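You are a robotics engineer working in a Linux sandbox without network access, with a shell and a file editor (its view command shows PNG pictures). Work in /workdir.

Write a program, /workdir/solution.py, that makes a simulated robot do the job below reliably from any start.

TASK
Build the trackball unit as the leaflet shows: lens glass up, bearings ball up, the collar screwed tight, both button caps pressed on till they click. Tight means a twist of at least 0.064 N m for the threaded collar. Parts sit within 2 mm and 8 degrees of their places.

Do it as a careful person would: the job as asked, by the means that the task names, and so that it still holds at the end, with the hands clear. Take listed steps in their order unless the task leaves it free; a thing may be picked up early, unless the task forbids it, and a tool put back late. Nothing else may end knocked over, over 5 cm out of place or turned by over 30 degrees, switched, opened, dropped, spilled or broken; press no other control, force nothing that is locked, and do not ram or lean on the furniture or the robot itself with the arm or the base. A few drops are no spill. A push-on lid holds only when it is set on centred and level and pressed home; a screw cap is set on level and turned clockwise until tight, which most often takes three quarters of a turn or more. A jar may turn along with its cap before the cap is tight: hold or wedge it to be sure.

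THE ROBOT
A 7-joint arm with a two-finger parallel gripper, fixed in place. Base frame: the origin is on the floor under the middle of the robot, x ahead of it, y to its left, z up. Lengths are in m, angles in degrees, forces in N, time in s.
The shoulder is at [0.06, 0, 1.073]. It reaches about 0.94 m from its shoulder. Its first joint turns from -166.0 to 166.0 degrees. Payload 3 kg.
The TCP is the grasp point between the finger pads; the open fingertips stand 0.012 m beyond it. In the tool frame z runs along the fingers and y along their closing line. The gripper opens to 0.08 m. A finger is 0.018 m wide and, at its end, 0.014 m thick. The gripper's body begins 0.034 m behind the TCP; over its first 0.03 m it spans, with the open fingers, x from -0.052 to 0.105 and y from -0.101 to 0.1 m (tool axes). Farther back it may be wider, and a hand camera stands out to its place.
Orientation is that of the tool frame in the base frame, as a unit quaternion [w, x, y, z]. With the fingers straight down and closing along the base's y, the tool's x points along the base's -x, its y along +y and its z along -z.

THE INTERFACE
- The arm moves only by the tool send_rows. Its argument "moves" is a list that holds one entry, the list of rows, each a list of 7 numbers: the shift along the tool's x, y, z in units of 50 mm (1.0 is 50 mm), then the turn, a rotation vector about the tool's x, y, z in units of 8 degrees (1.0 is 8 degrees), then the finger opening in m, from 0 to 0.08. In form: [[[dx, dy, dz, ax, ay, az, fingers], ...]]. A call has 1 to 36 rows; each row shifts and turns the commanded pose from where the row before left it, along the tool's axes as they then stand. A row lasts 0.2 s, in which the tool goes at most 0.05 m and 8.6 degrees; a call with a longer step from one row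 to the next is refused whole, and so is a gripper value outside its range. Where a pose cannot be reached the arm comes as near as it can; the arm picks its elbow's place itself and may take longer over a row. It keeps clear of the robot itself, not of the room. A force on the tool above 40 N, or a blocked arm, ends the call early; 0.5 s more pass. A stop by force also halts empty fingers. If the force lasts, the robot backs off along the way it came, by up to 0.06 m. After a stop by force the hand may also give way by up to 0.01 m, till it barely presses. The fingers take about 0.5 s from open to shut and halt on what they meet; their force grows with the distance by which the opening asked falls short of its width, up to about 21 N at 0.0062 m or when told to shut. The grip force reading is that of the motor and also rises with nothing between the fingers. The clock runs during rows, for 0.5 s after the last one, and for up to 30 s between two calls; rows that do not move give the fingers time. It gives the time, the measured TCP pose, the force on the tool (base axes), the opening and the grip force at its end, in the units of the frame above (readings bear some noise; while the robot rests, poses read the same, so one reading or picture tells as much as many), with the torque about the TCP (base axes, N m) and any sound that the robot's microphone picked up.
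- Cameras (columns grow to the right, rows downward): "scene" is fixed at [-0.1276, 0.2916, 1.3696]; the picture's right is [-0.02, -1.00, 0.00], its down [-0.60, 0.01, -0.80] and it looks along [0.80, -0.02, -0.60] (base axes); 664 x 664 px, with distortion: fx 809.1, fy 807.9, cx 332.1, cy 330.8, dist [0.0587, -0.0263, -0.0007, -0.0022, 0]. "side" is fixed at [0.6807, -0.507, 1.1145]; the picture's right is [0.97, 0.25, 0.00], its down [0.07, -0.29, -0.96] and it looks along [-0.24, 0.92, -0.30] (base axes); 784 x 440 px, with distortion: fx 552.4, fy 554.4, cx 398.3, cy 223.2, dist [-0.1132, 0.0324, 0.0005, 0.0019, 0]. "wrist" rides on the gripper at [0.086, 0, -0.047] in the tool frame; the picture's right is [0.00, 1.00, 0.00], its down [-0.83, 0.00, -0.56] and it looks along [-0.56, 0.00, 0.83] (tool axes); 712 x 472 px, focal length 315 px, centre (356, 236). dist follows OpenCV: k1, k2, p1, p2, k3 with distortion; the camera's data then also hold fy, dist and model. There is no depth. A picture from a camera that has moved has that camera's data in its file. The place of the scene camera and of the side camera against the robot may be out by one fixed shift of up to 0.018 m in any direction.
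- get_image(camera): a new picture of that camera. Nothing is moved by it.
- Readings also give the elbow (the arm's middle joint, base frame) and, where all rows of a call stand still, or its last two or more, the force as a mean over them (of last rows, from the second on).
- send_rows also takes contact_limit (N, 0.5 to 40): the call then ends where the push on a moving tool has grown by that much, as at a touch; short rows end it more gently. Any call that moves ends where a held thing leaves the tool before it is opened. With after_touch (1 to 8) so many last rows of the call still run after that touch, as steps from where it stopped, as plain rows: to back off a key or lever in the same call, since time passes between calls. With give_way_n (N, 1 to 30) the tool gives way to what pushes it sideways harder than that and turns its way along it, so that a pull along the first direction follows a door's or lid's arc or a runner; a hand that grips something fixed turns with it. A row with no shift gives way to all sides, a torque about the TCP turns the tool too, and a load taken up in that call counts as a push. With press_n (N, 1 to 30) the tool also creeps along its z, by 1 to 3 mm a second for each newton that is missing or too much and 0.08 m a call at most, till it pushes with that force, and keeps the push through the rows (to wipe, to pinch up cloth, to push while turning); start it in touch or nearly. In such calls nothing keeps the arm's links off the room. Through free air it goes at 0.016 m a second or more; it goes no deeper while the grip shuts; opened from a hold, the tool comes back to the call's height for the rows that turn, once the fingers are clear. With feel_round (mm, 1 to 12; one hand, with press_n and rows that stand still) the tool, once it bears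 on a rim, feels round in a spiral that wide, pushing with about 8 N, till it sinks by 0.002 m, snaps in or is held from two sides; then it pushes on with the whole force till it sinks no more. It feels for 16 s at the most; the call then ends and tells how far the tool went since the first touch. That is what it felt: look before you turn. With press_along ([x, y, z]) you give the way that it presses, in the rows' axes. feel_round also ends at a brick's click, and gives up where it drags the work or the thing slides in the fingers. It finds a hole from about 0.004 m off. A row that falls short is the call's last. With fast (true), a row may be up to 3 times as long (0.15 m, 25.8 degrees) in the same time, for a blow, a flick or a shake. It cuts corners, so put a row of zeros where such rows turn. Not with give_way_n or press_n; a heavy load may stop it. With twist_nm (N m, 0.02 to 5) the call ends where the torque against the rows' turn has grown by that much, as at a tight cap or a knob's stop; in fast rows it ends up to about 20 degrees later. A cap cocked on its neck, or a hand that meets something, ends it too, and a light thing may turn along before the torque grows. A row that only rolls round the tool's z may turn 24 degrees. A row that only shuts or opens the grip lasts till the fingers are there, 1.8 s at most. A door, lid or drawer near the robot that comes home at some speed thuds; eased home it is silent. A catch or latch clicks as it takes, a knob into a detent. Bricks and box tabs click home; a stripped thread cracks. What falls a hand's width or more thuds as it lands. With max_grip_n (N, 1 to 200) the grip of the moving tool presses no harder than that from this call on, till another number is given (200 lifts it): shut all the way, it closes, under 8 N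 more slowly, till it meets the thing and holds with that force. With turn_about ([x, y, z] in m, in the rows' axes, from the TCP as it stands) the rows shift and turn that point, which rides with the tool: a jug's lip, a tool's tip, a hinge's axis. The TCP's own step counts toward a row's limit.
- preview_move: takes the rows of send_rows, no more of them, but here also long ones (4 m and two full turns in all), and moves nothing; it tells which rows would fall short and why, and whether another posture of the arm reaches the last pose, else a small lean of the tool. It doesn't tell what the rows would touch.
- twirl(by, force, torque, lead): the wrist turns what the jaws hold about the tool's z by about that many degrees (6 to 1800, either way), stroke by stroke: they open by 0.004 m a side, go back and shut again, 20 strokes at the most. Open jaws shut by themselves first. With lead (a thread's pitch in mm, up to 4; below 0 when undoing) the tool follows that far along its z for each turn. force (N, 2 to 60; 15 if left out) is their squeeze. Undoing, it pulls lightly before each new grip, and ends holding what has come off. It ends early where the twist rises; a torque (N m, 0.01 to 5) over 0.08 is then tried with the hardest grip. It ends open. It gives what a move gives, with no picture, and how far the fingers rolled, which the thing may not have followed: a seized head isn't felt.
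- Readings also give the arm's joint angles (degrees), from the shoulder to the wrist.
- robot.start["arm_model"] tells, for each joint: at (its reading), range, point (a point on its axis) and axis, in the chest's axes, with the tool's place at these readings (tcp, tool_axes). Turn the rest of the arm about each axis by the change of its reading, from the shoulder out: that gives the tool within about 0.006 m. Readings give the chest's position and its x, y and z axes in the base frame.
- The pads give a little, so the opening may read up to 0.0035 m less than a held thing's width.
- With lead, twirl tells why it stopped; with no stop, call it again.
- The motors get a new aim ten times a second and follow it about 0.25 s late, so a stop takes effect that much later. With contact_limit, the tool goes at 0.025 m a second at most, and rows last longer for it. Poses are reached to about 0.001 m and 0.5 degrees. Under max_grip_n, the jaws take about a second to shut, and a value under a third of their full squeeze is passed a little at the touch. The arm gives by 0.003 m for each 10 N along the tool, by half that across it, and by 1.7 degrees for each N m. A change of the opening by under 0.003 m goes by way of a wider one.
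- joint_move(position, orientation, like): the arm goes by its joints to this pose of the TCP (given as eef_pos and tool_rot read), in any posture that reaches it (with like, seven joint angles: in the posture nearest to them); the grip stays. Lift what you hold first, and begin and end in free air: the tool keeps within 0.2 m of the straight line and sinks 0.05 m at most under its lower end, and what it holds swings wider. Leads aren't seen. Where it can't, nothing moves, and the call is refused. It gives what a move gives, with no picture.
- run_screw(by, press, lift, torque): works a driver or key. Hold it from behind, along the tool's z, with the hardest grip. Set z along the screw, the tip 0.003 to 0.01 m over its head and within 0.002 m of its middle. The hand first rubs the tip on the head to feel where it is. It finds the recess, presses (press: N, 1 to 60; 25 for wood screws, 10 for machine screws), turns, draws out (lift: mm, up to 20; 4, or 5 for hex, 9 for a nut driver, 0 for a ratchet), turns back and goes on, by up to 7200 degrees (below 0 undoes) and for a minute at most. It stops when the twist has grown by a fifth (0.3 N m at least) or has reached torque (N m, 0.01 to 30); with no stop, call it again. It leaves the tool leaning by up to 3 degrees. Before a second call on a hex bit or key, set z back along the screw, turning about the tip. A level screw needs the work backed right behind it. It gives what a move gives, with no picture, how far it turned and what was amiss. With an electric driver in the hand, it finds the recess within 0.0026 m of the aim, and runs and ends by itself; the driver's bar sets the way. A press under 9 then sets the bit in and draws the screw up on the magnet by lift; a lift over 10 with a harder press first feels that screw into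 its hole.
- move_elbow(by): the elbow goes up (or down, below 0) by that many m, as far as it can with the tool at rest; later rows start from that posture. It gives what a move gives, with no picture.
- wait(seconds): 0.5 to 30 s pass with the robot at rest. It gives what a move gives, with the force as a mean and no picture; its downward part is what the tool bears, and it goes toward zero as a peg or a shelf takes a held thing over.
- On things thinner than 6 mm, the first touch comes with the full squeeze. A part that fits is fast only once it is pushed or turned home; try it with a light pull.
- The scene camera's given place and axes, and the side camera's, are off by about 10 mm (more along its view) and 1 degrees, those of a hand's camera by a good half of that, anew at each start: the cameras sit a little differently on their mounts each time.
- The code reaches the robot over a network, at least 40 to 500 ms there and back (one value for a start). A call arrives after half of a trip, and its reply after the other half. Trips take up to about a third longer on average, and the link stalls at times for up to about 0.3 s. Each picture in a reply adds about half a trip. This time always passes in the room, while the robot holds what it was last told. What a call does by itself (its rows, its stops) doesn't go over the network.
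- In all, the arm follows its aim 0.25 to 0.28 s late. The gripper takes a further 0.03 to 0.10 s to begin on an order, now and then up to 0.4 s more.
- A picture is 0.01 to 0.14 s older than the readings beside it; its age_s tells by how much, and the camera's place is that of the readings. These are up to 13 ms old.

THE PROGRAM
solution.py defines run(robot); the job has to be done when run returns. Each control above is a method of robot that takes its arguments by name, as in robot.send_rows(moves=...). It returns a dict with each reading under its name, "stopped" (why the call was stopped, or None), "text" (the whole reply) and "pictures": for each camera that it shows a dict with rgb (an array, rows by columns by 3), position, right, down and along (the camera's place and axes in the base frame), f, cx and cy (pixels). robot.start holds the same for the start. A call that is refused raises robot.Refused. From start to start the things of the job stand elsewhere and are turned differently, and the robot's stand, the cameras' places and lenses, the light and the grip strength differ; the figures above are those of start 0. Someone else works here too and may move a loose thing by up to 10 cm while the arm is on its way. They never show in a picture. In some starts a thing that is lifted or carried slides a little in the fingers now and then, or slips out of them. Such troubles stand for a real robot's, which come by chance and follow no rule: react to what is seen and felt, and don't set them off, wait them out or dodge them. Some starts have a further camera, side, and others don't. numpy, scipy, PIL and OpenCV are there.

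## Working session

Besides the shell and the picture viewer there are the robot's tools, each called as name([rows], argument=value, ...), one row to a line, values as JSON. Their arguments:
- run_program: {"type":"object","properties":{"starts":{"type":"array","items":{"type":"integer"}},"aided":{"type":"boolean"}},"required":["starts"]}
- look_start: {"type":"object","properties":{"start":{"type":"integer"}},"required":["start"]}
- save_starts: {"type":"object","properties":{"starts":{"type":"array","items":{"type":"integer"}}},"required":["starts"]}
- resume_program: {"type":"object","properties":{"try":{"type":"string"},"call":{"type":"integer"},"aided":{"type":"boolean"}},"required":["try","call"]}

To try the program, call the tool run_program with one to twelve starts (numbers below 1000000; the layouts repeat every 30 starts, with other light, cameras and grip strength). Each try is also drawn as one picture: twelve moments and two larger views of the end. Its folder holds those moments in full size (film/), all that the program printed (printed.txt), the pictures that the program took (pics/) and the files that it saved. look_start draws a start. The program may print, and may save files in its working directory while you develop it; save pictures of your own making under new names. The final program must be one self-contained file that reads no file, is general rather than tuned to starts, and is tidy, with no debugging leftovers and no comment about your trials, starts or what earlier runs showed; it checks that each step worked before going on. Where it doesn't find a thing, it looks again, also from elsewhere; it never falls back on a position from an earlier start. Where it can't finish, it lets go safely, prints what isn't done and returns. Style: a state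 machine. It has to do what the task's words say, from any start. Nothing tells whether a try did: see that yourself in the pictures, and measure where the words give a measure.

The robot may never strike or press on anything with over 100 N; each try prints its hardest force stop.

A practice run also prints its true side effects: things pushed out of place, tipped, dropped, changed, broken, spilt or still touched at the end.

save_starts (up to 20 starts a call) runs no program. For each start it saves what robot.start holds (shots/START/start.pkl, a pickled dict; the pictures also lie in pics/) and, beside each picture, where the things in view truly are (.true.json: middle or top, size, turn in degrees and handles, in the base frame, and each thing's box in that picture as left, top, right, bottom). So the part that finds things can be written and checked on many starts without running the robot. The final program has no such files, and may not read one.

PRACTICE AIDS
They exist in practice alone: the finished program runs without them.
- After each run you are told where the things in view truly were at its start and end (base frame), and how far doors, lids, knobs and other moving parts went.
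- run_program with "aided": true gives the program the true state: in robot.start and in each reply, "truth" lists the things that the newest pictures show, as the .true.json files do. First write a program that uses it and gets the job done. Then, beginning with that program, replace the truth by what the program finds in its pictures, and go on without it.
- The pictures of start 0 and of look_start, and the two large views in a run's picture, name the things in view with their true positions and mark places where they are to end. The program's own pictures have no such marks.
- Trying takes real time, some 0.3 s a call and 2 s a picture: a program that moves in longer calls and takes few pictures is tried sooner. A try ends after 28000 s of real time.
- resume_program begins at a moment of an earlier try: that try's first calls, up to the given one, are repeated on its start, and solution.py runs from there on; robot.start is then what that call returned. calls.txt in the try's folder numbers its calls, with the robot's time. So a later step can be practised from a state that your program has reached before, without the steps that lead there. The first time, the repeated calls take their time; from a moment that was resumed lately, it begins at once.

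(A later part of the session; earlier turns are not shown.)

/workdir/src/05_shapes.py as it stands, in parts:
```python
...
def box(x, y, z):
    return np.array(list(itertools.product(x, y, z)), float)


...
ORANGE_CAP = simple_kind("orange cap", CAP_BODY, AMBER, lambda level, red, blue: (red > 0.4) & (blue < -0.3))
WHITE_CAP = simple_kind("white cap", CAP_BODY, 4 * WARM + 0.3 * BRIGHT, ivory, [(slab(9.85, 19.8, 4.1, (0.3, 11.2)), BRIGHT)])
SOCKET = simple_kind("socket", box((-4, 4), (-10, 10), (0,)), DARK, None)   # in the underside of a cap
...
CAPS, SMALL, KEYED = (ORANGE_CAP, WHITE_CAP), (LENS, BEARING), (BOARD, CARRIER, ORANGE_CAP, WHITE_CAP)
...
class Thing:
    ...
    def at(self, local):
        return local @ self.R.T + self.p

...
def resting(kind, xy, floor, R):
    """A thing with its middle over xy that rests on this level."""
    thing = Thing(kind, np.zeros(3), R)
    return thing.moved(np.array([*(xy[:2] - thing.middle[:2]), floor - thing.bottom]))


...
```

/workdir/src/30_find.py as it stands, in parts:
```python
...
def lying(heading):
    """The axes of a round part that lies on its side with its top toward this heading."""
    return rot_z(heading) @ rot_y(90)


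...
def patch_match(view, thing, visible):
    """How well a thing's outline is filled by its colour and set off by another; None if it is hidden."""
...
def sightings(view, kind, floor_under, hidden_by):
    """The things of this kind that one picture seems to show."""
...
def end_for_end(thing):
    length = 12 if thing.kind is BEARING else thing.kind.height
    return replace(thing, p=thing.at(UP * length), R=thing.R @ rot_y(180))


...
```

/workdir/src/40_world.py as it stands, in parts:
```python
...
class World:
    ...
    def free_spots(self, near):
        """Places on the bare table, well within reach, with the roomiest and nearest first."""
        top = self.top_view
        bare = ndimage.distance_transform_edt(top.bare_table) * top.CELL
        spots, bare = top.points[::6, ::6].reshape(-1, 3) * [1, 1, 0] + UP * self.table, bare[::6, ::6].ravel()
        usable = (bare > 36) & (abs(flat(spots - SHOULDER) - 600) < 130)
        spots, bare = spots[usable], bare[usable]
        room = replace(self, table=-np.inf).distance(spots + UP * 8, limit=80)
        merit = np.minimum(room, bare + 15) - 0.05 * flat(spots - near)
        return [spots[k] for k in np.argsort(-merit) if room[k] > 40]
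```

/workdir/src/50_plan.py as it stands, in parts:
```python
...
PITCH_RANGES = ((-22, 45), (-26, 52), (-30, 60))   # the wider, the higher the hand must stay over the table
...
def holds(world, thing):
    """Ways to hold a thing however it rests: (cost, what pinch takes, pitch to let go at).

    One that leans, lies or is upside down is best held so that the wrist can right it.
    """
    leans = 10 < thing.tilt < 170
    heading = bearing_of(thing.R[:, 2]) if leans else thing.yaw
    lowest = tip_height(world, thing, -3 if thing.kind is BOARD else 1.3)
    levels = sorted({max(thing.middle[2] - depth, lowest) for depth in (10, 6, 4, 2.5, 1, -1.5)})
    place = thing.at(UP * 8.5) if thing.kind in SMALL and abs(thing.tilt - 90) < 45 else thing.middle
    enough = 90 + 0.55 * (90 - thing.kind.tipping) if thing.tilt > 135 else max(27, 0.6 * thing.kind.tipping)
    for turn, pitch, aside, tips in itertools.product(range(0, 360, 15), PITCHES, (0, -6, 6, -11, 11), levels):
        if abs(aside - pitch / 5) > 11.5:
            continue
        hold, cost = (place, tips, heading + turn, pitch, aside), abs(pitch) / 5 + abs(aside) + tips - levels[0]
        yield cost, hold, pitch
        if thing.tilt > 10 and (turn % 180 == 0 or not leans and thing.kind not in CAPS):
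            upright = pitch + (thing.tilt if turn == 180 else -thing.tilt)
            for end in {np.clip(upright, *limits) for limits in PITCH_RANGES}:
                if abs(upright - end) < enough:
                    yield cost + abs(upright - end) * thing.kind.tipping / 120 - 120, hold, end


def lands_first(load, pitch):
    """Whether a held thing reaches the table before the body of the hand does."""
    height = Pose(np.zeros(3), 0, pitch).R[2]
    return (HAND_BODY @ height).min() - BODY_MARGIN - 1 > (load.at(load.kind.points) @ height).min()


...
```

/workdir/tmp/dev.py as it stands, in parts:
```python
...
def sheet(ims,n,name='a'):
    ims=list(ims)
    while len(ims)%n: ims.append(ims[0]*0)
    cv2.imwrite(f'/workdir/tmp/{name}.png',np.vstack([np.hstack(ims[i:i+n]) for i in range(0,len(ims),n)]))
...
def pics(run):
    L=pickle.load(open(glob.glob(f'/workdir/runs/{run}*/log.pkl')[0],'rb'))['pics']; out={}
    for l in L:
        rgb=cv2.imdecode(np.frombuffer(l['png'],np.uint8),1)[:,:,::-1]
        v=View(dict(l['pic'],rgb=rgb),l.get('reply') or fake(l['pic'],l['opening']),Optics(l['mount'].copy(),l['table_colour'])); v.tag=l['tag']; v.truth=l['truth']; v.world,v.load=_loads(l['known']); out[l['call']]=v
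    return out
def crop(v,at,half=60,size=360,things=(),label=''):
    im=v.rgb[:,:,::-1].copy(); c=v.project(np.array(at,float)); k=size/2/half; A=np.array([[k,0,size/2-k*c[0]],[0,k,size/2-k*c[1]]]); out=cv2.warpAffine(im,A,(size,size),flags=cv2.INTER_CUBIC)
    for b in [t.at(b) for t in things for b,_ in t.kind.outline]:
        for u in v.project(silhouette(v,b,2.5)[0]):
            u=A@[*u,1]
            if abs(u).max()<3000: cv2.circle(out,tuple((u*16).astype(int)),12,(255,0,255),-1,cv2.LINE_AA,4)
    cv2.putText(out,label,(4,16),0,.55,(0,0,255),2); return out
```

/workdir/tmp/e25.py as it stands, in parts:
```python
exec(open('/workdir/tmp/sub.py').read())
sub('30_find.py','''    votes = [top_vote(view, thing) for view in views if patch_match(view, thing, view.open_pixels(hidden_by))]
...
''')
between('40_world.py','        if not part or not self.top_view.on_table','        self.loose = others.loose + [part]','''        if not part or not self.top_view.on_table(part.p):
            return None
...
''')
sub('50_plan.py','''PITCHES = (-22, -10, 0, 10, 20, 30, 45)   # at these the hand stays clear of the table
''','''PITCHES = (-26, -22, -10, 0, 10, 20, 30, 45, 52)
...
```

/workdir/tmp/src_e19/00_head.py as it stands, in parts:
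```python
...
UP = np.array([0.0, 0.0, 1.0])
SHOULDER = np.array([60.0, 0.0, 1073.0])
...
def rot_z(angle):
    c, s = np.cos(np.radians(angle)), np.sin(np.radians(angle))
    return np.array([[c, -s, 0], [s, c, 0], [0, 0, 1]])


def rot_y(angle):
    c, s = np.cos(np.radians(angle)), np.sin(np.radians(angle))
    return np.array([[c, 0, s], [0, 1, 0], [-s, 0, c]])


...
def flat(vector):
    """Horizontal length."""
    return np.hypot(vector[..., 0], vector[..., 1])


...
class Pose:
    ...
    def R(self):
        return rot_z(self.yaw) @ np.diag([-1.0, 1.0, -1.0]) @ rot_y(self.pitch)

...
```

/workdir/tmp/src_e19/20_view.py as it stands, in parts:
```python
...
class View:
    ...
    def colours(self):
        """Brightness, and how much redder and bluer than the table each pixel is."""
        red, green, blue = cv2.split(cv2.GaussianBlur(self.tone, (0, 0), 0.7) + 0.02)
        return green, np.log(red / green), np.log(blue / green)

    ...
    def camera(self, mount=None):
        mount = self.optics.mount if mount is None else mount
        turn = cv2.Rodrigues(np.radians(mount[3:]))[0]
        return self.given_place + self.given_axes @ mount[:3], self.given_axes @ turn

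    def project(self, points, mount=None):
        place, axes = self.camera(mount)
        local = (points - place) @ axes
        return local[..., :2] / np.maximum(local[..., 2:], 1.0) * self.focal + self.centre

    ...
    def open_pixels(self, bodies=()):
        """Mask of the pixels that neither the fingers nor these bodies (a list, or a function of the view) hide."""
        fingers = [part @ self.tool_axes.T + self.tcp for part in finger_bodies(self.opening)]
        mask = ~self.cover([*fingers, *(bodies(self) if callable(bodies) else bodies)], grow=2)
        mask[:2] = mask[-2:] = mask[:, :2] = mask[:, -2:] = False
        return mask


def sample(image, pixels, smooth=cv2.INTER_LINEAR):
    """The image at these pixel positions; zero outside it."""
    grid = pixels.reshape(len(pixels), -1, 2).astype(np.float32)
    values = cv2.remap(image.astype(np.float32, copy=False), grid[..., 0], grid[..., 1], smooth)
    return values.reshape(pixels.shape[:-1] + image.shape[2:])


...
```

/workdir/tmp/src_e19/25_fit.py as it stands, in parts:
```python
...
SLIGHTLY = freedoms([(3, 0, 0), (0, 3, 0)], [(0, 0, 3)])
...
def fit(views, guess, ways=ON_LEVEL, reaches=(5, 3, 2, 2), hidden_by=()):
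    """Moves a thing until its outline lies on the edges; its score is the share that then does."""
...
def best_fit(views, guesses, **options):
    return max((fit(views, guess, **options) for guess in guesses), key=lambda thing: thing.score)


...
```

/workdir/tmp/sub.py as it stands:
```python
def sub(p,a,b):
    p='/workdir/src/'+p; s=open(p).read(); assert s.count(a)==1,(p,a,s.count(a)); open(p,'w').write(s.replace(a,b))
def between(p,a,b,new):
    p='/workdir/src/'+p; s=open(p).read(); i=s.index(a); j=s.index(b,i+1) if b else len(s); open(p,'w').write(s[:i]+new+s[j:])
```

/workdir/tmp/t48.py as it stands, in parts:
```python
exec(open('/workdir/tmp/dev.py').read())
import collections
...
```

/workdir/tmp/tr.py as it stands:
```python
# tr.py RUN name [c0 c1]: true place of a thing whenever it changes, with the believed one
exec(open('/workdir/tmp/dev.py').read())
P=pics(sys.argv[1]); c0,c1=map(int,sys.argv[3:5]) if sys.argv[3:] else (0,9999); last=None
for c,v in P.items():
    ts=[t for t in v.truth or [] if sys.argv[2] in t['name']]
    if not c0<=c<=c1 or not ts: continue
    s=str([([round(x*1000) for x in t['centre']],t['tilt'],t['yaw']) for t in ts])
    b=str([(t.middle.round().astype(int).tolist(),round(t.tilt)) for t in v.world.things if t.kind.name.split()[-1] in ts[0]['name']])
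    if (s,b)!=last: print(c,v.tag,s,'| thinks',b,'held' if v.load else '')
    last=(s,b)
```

```bash
cd /workdir && cat > tmp/e26.py <<'EOF'
exec(open('/workdir/tmp/sub.py').read())
between('50_plan.py','        if thing.tilt > 10 and (turn % 180 == 0','def lands_first','''        if leans:
            senses = {0: (-1,), 180: (1,)}.get(turn, ())
        else:
            senses = (-1, 1) if thing.tilt > 10 and (turn % 180 == 0 or thing.kind not in CAPS) else ()
        for upright in pitch + thing.tilt * np.array(senses):
            for end in {np.clip(upright, *limits) for limits in PITCH_RANGES}:
                if abs(upright - end) < enough:
                    yield cost + abs(upright - end) * thing.kind.tipping / 120 - 120, hold, end


''')
sub('40_world.py','''        merit = np.minimum(room, bare + 15) - 0.05 * flat(spots - near)
''','''        merit = np.minimum(room, bare + 15) - 0.05 * flat(spots - near) - 0.2 * np.maximum(flat(spots - SHOULDER) - 640, 0)
''')
EOF
python3 tmp/e26.py; python3 tmp/t31.py 034_start98:538 034_start98:557 034_start98:577 034_start98:596 034_start98:615 034_start98:729 034_start93:125 034_start93:382 034_start93:405 034_start85:347 034_start98:430; python3 mk.py 034_start98 532
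```

```text
034_start98:538 white cap tilt 180 30 1.9s 1.8s ('(turn -180 pitch -10 tips -4.6 flaw 0.00 room 9.4)', -10, -15)
034_start98:557 white cap tilt 180 30 0.2s 0.3s ('(turn -99 pitch -22 tips -4.6 flaw 0.00 room 10.4)', 52, -72)
034_start98:577 white cap tilt 180 30 0.3s 0.4s ('(turn -178 pitch -26 tips -4.6 flaw 0.00 room 6.6)', 52, -70)
034_start98:596 white cap tilt 180 30 0.4s 0.5s ('(turn 60 pitch -26 tips -4.6 flaw 0.00 room 6.6)', 52, -70)
034_start98:615 white cap tilt 180 30 0.4s 0.5s ('(turn 72 pitch -26 tips -4.6 flaw 0.00 room 6.6)', 52, -70)
034_start98:729 white cap tilt 90 30 0.2s 0.2s ('(turn -180 pitch -26 tips -8.8 flaw 0.00 room 6.6)', 45, -41)
034_start93:125 bearing tilt 77 30 0.5s 0.5s ('(turn -180 pitch -26 tips -4.0 flaw 0.00 room 12.0)', 45, -44)
034_start93:382 bearing tilt 90 30 0.2s 0.5s ('(turn 0 pitch 0 tips -3.7 flaw 0.00 room 12.0)', 0, -108)
034_start93:405 bearing tilt 90 30 0.2s 0.4s ('(turn -180 pitch -22 tips -1.0 flaw 0.04 room 4.4)', 45, -46)
034_start85:347 lens tilt 62 30 0.5s 0.6s ('(turn -180 pitch -22 tips -2.5 flaw 0.01 room 12.0)', 40, -88)
034_start98:430 collar tilt 90 30 1.1s 1.1s ('(turn 135 pitch 0 tips -10.0 flaw 0.05 room 8.0)', 0, 182)
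1696919
```

resume_program(try="runs/034_start98", call=532, aided=true)

```text
start 98: the program ran to its end; ended at 1612 s after 219 calls; force stops 0; side effects: none; picture: runs/035_start98/film.png
truly, at the start (base frame, m): weighted foot middle [0.603, 0.522, 0.757], turned 172.0 degrees; blue sensor board middle [0.365, 0.654, 0.755], turned -23.0 degrees; bearing carrier middle [0.726, 0.157, 0.747], turned -177.0 degrees; lens barrel middle [0.434, 0.784, 0.747], turned 3.0 degrees; ball bearing unit middle [0.541, 0.447, 0.748], turned 32.0 degrees; ball bearing unit middle [0.666, 0.445, 0.748], turned 63.0 degrees; ball bearing unit middle [0.47, 0.513, 0.748], turned -66.0 degrees; red ball middle [0.31, 0.768, 0.757], turned 52.0 degrees; threaded collar middle [0.464, 0.425, 0.766], turned -34.0 degrees; button cap middle [0.653, 0.307, 0.746], turned 26.0 degrees; button cap middle [0.718, 0.285, 0.746], turned -16.0 degrees; small parts tray middle [0.376, 0.606, 0.746], turned -43.0 degrees
truly, at the end (base frame, m): weighted foot middle [0.593, 0.512, 0.757], turned 172.0 degrees; blue sensor board middle [0.594, 0.513, 0.766], turned 172.0 degrees; bearing carrier middle [0.594, 0.513, 0.772], turned 172.0 degrees; lens barrel middle [0.594, 0.513, 0.775], turned 0.0 degrees; ball bearing unit middle [0.583, 0.521, 0.782], turned 17.0 degrees; ball bearing unit middle [0.592, 0.499, 0.782], turned 69.0 degrees; ball bearing unit middle [0.606, 0.518, 0.782], turned -89.0 degrees; red ball middle [0.594, 0.513, 0.801], turned 0.0 degrees; threaded collar middle [0.593, 0.512, 0.782], turned -8.0 degrees; button cap middle [0.64, 0.506, 0.763], turned -9.0 degrees; button cap middle [0.547, 0.519, 0.763], turned -9.0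 degrees; leaflet middle [0.71, 0.681, 0.873], turned -45.0 degrees; small parts tray middle [0.376, 0.606, 0.746], turned -43.0 degrees
pick: the white cap is not where it was
The trackball unit is built.
```

```bash
cd /workdir && grep -v "refit\|>>" runs/035_start98/dev.log | cut -d' ' -f1,2,4- | cut -c1-120 | head -50; python3 tmp/tr.py 035_start98 cap 2>&1 | head -40
```

```text
538 find_part:white target [(np.float64(0.7482806040961781), np.float64(180.0))]
545 pick:white  take [-0.59, 0.01, 1.97] [9.92, -0.13] -179.91 s 0.78 w 39.10
547 pick:white  load 0.92 False [-0.33, -0.0, 0.03] 10.58
547 pick:white  check_load [-0.92, 0.01, 2.0] [10.52, -0.11] -179.83 s 0.92 w 39.00
557 find_part:white target [(np.float64(0.8351671955289398), np.float64(179.99999914622634))]
564 pick:white  take [3.47, -0.01, 9.86] [21.6, 0.12] 0.06 s 0.81 w 38.50
567 pick:white  load 0.89 False [-0.38, 0.01, 1.46] 22.53
567 pick:white  check_load [3.09, -0.01, 11.31] [21.95, 0.18] 0.23 s 0.89 w 38.50
577 find_part:white target []
584 pick:white  take [-2.23, -0.01, 10.05] [25.36, 0.06] -179.95 s 0.68 w 39.30
586 pick:white  load 0.53 True [-0.43, 0.01, 3.29] 153.68
589 pick:white  load again 0.47 True [-0.34, -0.01, 3.3] 153.67
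589 pick:white  check_load [-2.57, -0.01, 13.35] [25.42, 0.06] -179.94 s 0.47 w 39.30
597 find_part:white target []
607 examine_foot:white foot [-0.28, -0.0, 0.0] -0.02 0.86
613 find_part:white target []
617 pick:white TROUBLE the white cap is not where it was
624 examine_foot:white foot [0.12, -0.0, 0.0] 0.02 0.85
624 examine_foot:white seen [0.09, -0.09, 11.19] 1.59 -0.81 0.13
634 examine_foot:white foot [0.02, 0.16, 0.0] -0.09 0.88
640 find_part:white target []
650 examine_foot:white foot [0.26, -0.02, 0.0] -0.02 0.81
656 find_part:white target []
666 examine_foot:white foot [-0.33, 0.15, 0.0] -0.06 0.76
672 find_part:white target [(np.float64(0.6514280612047888), np.float64(90.0))]
679 pick:white  take [-3.85, 0.0, 7.96] [51.53, -0.03] -4.07 s 0.57 w 39.30
681 pick:white  load 0.59 False [0.3, -0.07, 0.54] 116.89
681 pick:white  check_load [-3.55, -0.07, 8.5] [51.1, 0.69] -3.14 s 0.59 w 39.30
689 find_part:white target []
695 find_part:white target [(np.float64(0.7383310359794976), np.float64(180.0))]
702 pick:white  take [-2.23, 0.01, 6.36] [25.19, -0.12] 179.94 s 0.46 w 39.40
704 pick:white  load 0.90 False [-0.22, -0.01, 1.89] 27.07
704 pick:white  check_load [-2.45, 0.0, 8.25] [26.07, -0.04] -179.89 s 0.90 w 39.20
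714 find_part:white target [(np.float64(0.739547449624238), np.float64(90.0))]
721 pick:white  take [-5.56, -0.02, 9.41] [53.12, 0.17] -1.05 s 0.46 w 39.60
723 pick:white  load 0.88 False [0.9, -0.03, -0.67] 112.50
723 pick:white  check_load [-4.66, -0.05, 8.74] [52.94, 0.46] -0.72 s 0.88 w 39.60
731 find_part:white target [(np.float64(0.668911889444428), np.float64(2.091309789151873e-06))]
738 pick:white  take [-0.03, 0.01, 16.59] [0.21, -0.08] -180.00 s 0.64 w 39.70
740 insert:white  load 0.70 True [-0.69, 0.01, 4.36] 179.24
743 insert:white  load again 0.59 True [-0.77, 0.01, 4.27] 179.30
743 insert:white  check_load [-0.8, 0.01, 20.86] [0.7, -0.08] 179.90 s 0.59 w 38.90
746 insert:white lowered 2.18 [0.15, -0.05, 2.19]
747 insert:white press True 7.18 [0.02, 0.16, 7.18] stopped in row 2: it sank and bears again, or is held from two sides
750 release:white foot [-0.06, -0.22, 0.0] -0.03 0.87
750 release:white seen [-0.5, 0.03, 0.1] 3.27 -0.26 0.81
751 finish:end10 real=384
534 find_part:white cap9 [([694, 482, 746], 180, -157.0), ([547, 519, 763], 0, -8.0)] | thinks [([695, 482, 746], 180), ([547, 519, 763], 0)] 
547 pick:white cap9 [([582, 367, 804], 180, -159.0), ([547, 519, 763], 0, -8.0)] | thinks [([547, 519, 763], 0)] held
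553 find_part:white cap9 [([582, 365, 746], 180, -159.0), ([547, 519, 763], 0, -8.0)] | thinks [([583, 367, 746], 180), ([547, 519, 763], 0)] 
561 pick:white cap9 [([582, 365, 746], 180, -159.0), ([547, 519, 763], 0, -8.0)] | thinks [([582, 365, 746], 180), ([547, 519, 763], 0)] 
567 pick:white cap9 [([582, 369, 807], 107, -69.0), ([547, 519, 763], 0, -8.0)] | thinks [([547, 519, 763], 0)] held
573 find_part:white cap9 [([583, 363, 750], 90, -69.0), ([547, 519, 763], 0, -8.0)] | thinks [([581, 367, 750], 90), ([547, 519, 763], 0)] 
581 pick:white cap9 [([583, 363, 750], 90, -69.0), ([547, 519, 763], 0, -8.0)] | thinks [([583, 363, 750], 26), ([547, 519, 763], 0)] 
586 pick:white cap9 [([580, 370, 806], 65, 112.0), ([547, 519, 763], 0, -8.0)] | thinks [([547, 519, 763], 0)] held
588 pick:white cap9 [([582, 370, 851], 65, 113.0), ([547, 519, 763], 0, -8.0)] | thinks [([547, 519, 763], 0)] held
595 find_part:white cap9 [([580, 372, 750], 90, -68.0), ([547, 519, 763], 0, -8.0)] | thinks [([582, 368, 746], 0), ([547, 519, 763], 0)] 
599 search:white cap9 [([580, 372, 750], 90, -68.0), ([547, 519, 763], 0, -8.0)] | thinks [([547, 519, 763], 0)] 
603 examine_foot:white cap9 [([580, 372, 750], 90, -68.0), ([547, 519, 763], 0, -8.0)] | thinks [([581, 371, 750], 90), ([547, 519, 763], 0)] 
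617 pick:white cap9 [([580, 372, 750], 90, -68.0), ([547, 519, 763], 0, -8.0)] | thinks [([581, 372, 750], 153), ([547, 519, 763], 0)] 
620 examine_foot:white cap9 [([580, 372, 750], 90, -68.0), ([547, 519, 763], 0, -8.0)] | thinks [([547, 519, 763], 0)] 
630 examine_foot:white cap9 [([580, 372, 750], 90, -68.0), ([547, 519, 763], 0, -8.0)] | thinks [([581, 371, 750], 90), ([547, 519, 763], 0)] 
642 search:white cap9 [([580, 372, 750], 90, -68.0), ([547, 519, 763], 0, -8.0)] | thinks [([547, 519, 763], 0)] 
646 examine_foot:white cap9 [([580, 372, 750], 90, -68.0), ([547, 519, 763], 0, -8.0)] | thinks [([581, 371, 750], 90), ([547, 519, 763], 0)] 
658 search:white cap9 [([580, 372, 750], 90, -68.0), ([547, 519, 763], 0, -8.0)] | thinks [([547, 519, 763], 0)] 
662 examine_foot:white cap9 [([580, 372, 750], 90, -68.0), ([547, 519, 763], 0, -8.0)] | thinks [([581, 371, 750], 90), ([547, 519, 763], 0)] 
668 find_part:white cap9 [([580, 372, 750], 90, -68.0), ([547, 519, 763], 0, -8.0)] | thinks [([581, 371, 750], 90), ([547, 520, 763], 0)] 
681 pick:white cap9 [([583, 366, 809], 161, 172.0), ([547, 519, 763], 0, -8.0)] | thinks [([547, 520, 763], 0)] held
687 find_part:white cap9 [([586, 368, 746], 180, 169.0), ([547, 519, 763], 0, -8.0)] | thinks [([582, 367, 746], 0), ([547, 520, 763], 0)] 
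691 find_part:white cap9 [([586, 368, 746], 180, 169.0), ([547, 519, 763], 0, -8.0)] | thinks [([587, 368, 746], 180), ([547, 520, 763], 0)] 
699 pick:white cap9 [([586, 368, 746], 180, 169.0), ([547, 519, 763], 0, -8.0)] | thinks [([586, 368, 746], 180), ([547, 520, 763], 0)] 
704 pick:white cap9 [([580, 369, 809], 99, 140.0), ([547, 519, 763], 0, -8.0)] | thinks [([547, 520, 763], 0)] held
710 find_part:white cap9 [([582, 368, 750], 90, 138.0), ([547, 519, 763], 0, -8.0)] | thinks [([580, 369, 750], 90), ([547, 520, 763], 0)] 
718 pick:white cap9 [([582, 368, 750], 90, 138.0), ([547, 519, 763], 0, -8.0)] | thinks [([582, 368, 750], 90), ([547, 520, 763], 0)] 
723 pick:white cap9 [([583, 366, 809], 23, -41.0), ([547, 519, 763], 0, -8.0)] | thinks [([547, 520, 763], 0)] held
729 find_part:white cap9 [([583, 365, 746], 0, -42.0), ([547, 519, 763], 0, -8.0)] | thinks [([583, 366, 746], 0), ([547, 520, 763], 0)] 
735 pick:white cap9 [([583, 365, 746], 0, -42.0), ([547, 519, 763], 0, -8.0)] | thinks [([583, 365, 746], 0), ([547, 520, 763], 0)] 
740 insert:white cap9 [([640, 506, 804], 1, -9.0), ([547, 519, 763], 0, -8.0)] | thinks [([547, 520, 763], 0)] held
742 insert:white cap9 [([640, 506, 848], 1, -9.0), ([547, 519, 763], 0, -8.0)] | thinks [([547, 520, 763], 0)] held
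750 release:white cap9 [([640, 506, 763], 0, -9.0), ([547, 519, 763], 0, -9.0)] | thinks [([547, 520, 763], 0)] 
```

```bash
cd /workdir && cat > tmp/t49.py <<'EOF'
exec(open('/workdir/tmp/dev.py').read())
P=pics('035_start98'); ims=[]
for c in [c for c in P if 572<=c<=577 or 608<=c<=613 or 667<=c<=672 or 709<=c<=714]:
    v=P[c]; T=[t for t in v.truth if 'cap' in t['name'] and t['tilt']==90][0]; C=np.array(T['centre'])*1000
    t=best_fit([v],[resting(WHITE_CAP,C,v.world.table,lying(h)) for h in range(0,180,10)])
    out=[]
    for u in (t,end_for_end(t)):
        to=v.camera()[0]-u.middle; f=to@u.R[:,2]/np.linalg.norm(to)
        if f>0:
            s=Thing(SOCKET,u.at(UP*u.kind.height),u.R); s2=fit([v],s,SLIGHTLY,(3,2))
            lv=v.colours[0]; inner=sample(lv,v.project(u.at(box((-2.5,0,2.5),(-7,-3,0,3,7),(11.85,))))); outer=sample(lv,v.project(u.at(box((-2.5,0,2.5),(-15,-13,13,15),(11.85,)))))
            print(c,f'fit {t.score:.2f} facing {f:.2f} socket {s2.score:.2f} inner {inner.mean():.2f} sd {inner.std():.3f} outer {outer.mean():.2f} sd {outer.std():.3f}',patch_match(v,t,v.open_pixels()),[(round(s.tilt),round(s.score,2)) for s in sightings(v,WHITE_CAP,v.world.floor_under,v.world.screens)]); ims.append(crop(v,C,55,260,[s2],str(c)))
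sheet(ims,6)
EOF
python3 tmp/t49.py
```

```text
573 fit 0.66 facing 0.59 socket 0.41 inner 0.56 sd 0.036 outer 0.57 sd 0.040 0.8129760966640399 [(0, np.float64(0.33))]
575 fit 0.63 facing 0.06 socket 0.50 inner 0.71 sd 0.043 outer 0.74 sd 0.085 1.0 [(0, np.float64(0.24))]
577 fit 0.69 facing 0.55 socket 0.80 inner 0.60 sd 0.081 outer 0.61 sd 0.030 0.7370695132799594 []
609 fit 0.59 facing 0.52 socket 0.42 inner 0.64 sd 0.031 outer 0.64 sd 0.029 0.8754343758353382 [(0, np.float64(0.28))]
611 fit 0.80 facing 0.24 socket 0.50 inner 0.72 sd 0.070 outer 0.65 sd 0.032 0.9861932938856016 []
613 fit 0.64 facing 0.52 socket 0.72 inner 0.58 sd 0.077 outer 0.60 sd 0.021 0.7356459330143541 [(0, np.float64(0.25))]
668 fit 0.58 facing 0.23 socket 0.43 inner 0.58 sd 0.028 outer 0.59 sd 0.033 1.0 []
670 fit 0.78 facing 0.24 socket 0.51 inner 0.71 sd 0.069 outer 0.63 sd 0.032 0.9764474975466144 []
672 fit 0.58 facing 0.51 socket 0.42 inner 0.60 sd 0.030 outer 0.61 sd 0.033 0.8880386629077729 [(0, np.float64(0.22))]
710 fit 0.66 facing 0.57 socket 0.30 inner 0.55 sd 0.026 outer 0.55 sd 0.030 0.865054189796458 [(0, np.float64(0.28))]
712 fit 0.92 facing 0.02 socket 0.48 inner 0.91 sd 0.034 outer 0.86 sd 0.094 1.0 []
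714 fit 0.66 facing 0.56 socket 0.86 inner 0.54 sd 0.085 outer 0.56 sd 0.032 0.7461351731186917 [(0, np.float64(0.21))]
```

View /workdir/tmp/a.png

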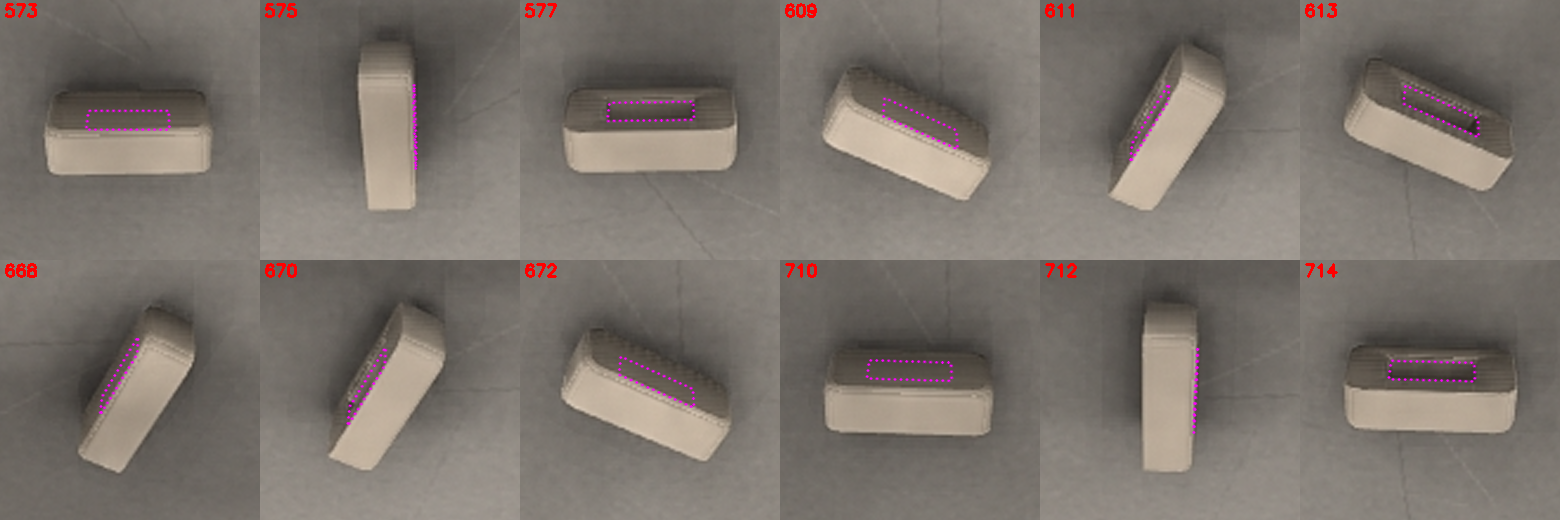

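```bash
cd /workdir && cat > tmp/t50.py <<'EOF'
exec(open('/workdir/tmp/dev.py').read())
import collections
S=collections.defaultdict(list)
for run in ['035_start98','034_start98','032_start93','034_start93','034_start85','034_start77','032_start74','032_start75','032_start92']:
    P=pics(run)
    for c,v in P.items():
        if not(v.tag.startswith('find_part') and 'cap' in v.tag): continue
        kind=WHITE_CAP if 'white' in v.tag else ORANGE_CAP
        Ts=[t for t in v.truth if 'cap' in t['name'] and np.linalg.norm(v.project(np.array(t['centre'])*1000)-v.centre)<190 and t['centre'][2]<0.757 and t['tilt'] in (0,90,180)]
        if not Ts: continue
        T=min(Ts,key=lambda t:np.linalg.norm(v.project(np.array(t['centre'])*1000)-v.centre)); C=np.array(T['centre'])*1000
        t=best_fit([v],[Thing(kind,C-(R:=rot_z(h)@rot_y(90*(T['tilt']==90)))[:,2]*5.9,R) for h in range(0,180,10)])
        if t.score<.4: continue
        for u in (t,end_for_end(t)):
            to=v.camera()[0]-u.middle; f=to@u.R[:,2]/np.linalg.norm(to)
            if f>0.3:
                s=Thing(SOCKET,u.at(UP*u.kind.height),u.R); a=fit([v],s,SLIGHTLY/8,(2,)).score
                inner=sample(v.colours[0],v.project(u.at(box((-3,-1.5,0,1.5,3),np.arange(-12,13,1.5),(11.85,)))))
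                S[kind.name,T['tilt']].append((a,inner.std()/inner.mean()))
for k,r in S.items():
    r=np.array(r); print(k,len(r),*([np.percentile(r[:,j],(0,10,50,90,100)) for j in (0,1)] if k[1]!=90 else [r[np.argsort(r[:,0])].T]))
EOF
python3 tmp/t50.py
```

```text
('white cap', 180) 43 [0.41 0.44 0.5  0.53 0.55] [0.22 0.23 0.24 0.39 0.44]
('white cap', 90) 10 [[0.17 0.19 0.2  0.21 0.21 0.29 0.3  0.49 0.53 0.66]
 [0.05 0.07 0.05 0.05 0.05 0.05 0.07 0.15 0.15 0.13]]
('white cap', 0) 26 [0.   0.   0.   0.01 0.03] [0.01 0.01 0.02 0.05 0.13]
('orange cap', 0) 30 [0.   0.   0.   0.02 0.04] [0.01 0.01 0.03 0.06 0.09]
('orange cap', 180) 14 [0.36 0.4  0.47 0.5  0.53] [0.19 0.2  0.23 0.46 0.48]
```

```bash
cd /workdir && wc -l src/* && cat mk.py && ls runs | tail -5
```

```text
   112 src/00_head.py
   220 src/05_shapes.py
   132 src/10_arm.py
   158 src/20_view.py
   128 src/25_fit.py
   300 src/30_find.py
   227 src/40_world.py
   216 src/50_plan.py
   170 src/60_hand.py
   456 src/70_task.py
    22 src/dev_survey.py
    85 src/dev_tail.py
  2226 total
"""mk.py [final | RUN CALL]: assembles solution.py"""
import os,glob,sys,re,pickle,base64
src='\n'.join(open(f).read().rstrip('\n')+'\n\n' for f in sorted(glob.glob('/workdir/src/[0-9]*.py'))).rstrip('\n')+'\n'
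if sys.argv[1:]==['final']: src=re.sub(r'(?m)^ *self\.note\(.*\n','',src)
else:
    body=src[src.index('class Builder'):]
    states=sorted(set(re.findall(r'self\.(\w+)(?![\w(.\[])',body)+['find_work','give_up'])&set(re.findall(r'    def (\w+)\(self\):',body))-{'step','sunk_by','straighten'})
    tail=open('/workdir/src/dev_tail.py').read(); res='None'; c0=0
    if sys.argv[1:]:
        ns={}; exec(src+'\nCALL0=0\n'+tail,ns)
        L=pickle.load(open(glob.glob(f'/workdir/runs/{sys.argv[1]}*/log.pkl')[0],'rb')); c0=int(sys.argv[2])
        st=ns['_loads'](L['snaps'][c0]); st['world'].top_view=ns['_loads'](L['top'])
        if sys.argv[3:]: st['_state']=sys.argv[3]
        tv=st['world'].top_view
        if tv is not None:
            tv.__dict__={k:v.astype('float32') for k,v in tv.__dict__.items() if k in ('points','level','red','blue')}
        pickle.dump(ns['_dumps'](st),open('/workdir/tmp/resume.pkl','wb'))
        import zlib
        res=f"base64.b64encode(__import__('zlib').decompress(base64.b64decode({base64.b64encode(zlib.compress(ns['_dumps'](st)))!r})))"
    src+=tail+f'FAULTS={os.environ.get("FAULTS",0)}\nWEIGHTS={os.environ.get("WEIGHTS",[1,1,1,.5,.5,.5,1.3,1.3,1,1])}\nSTATES={states!r}\nCALL0={c0}\nRESUME={res}\n'
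open('/workdir/solution.py','w').write(src); compile(src,'solution.py','exec'); print(len(src))
034_start90
034_start93
034_start94
034_start98
035_start98
```

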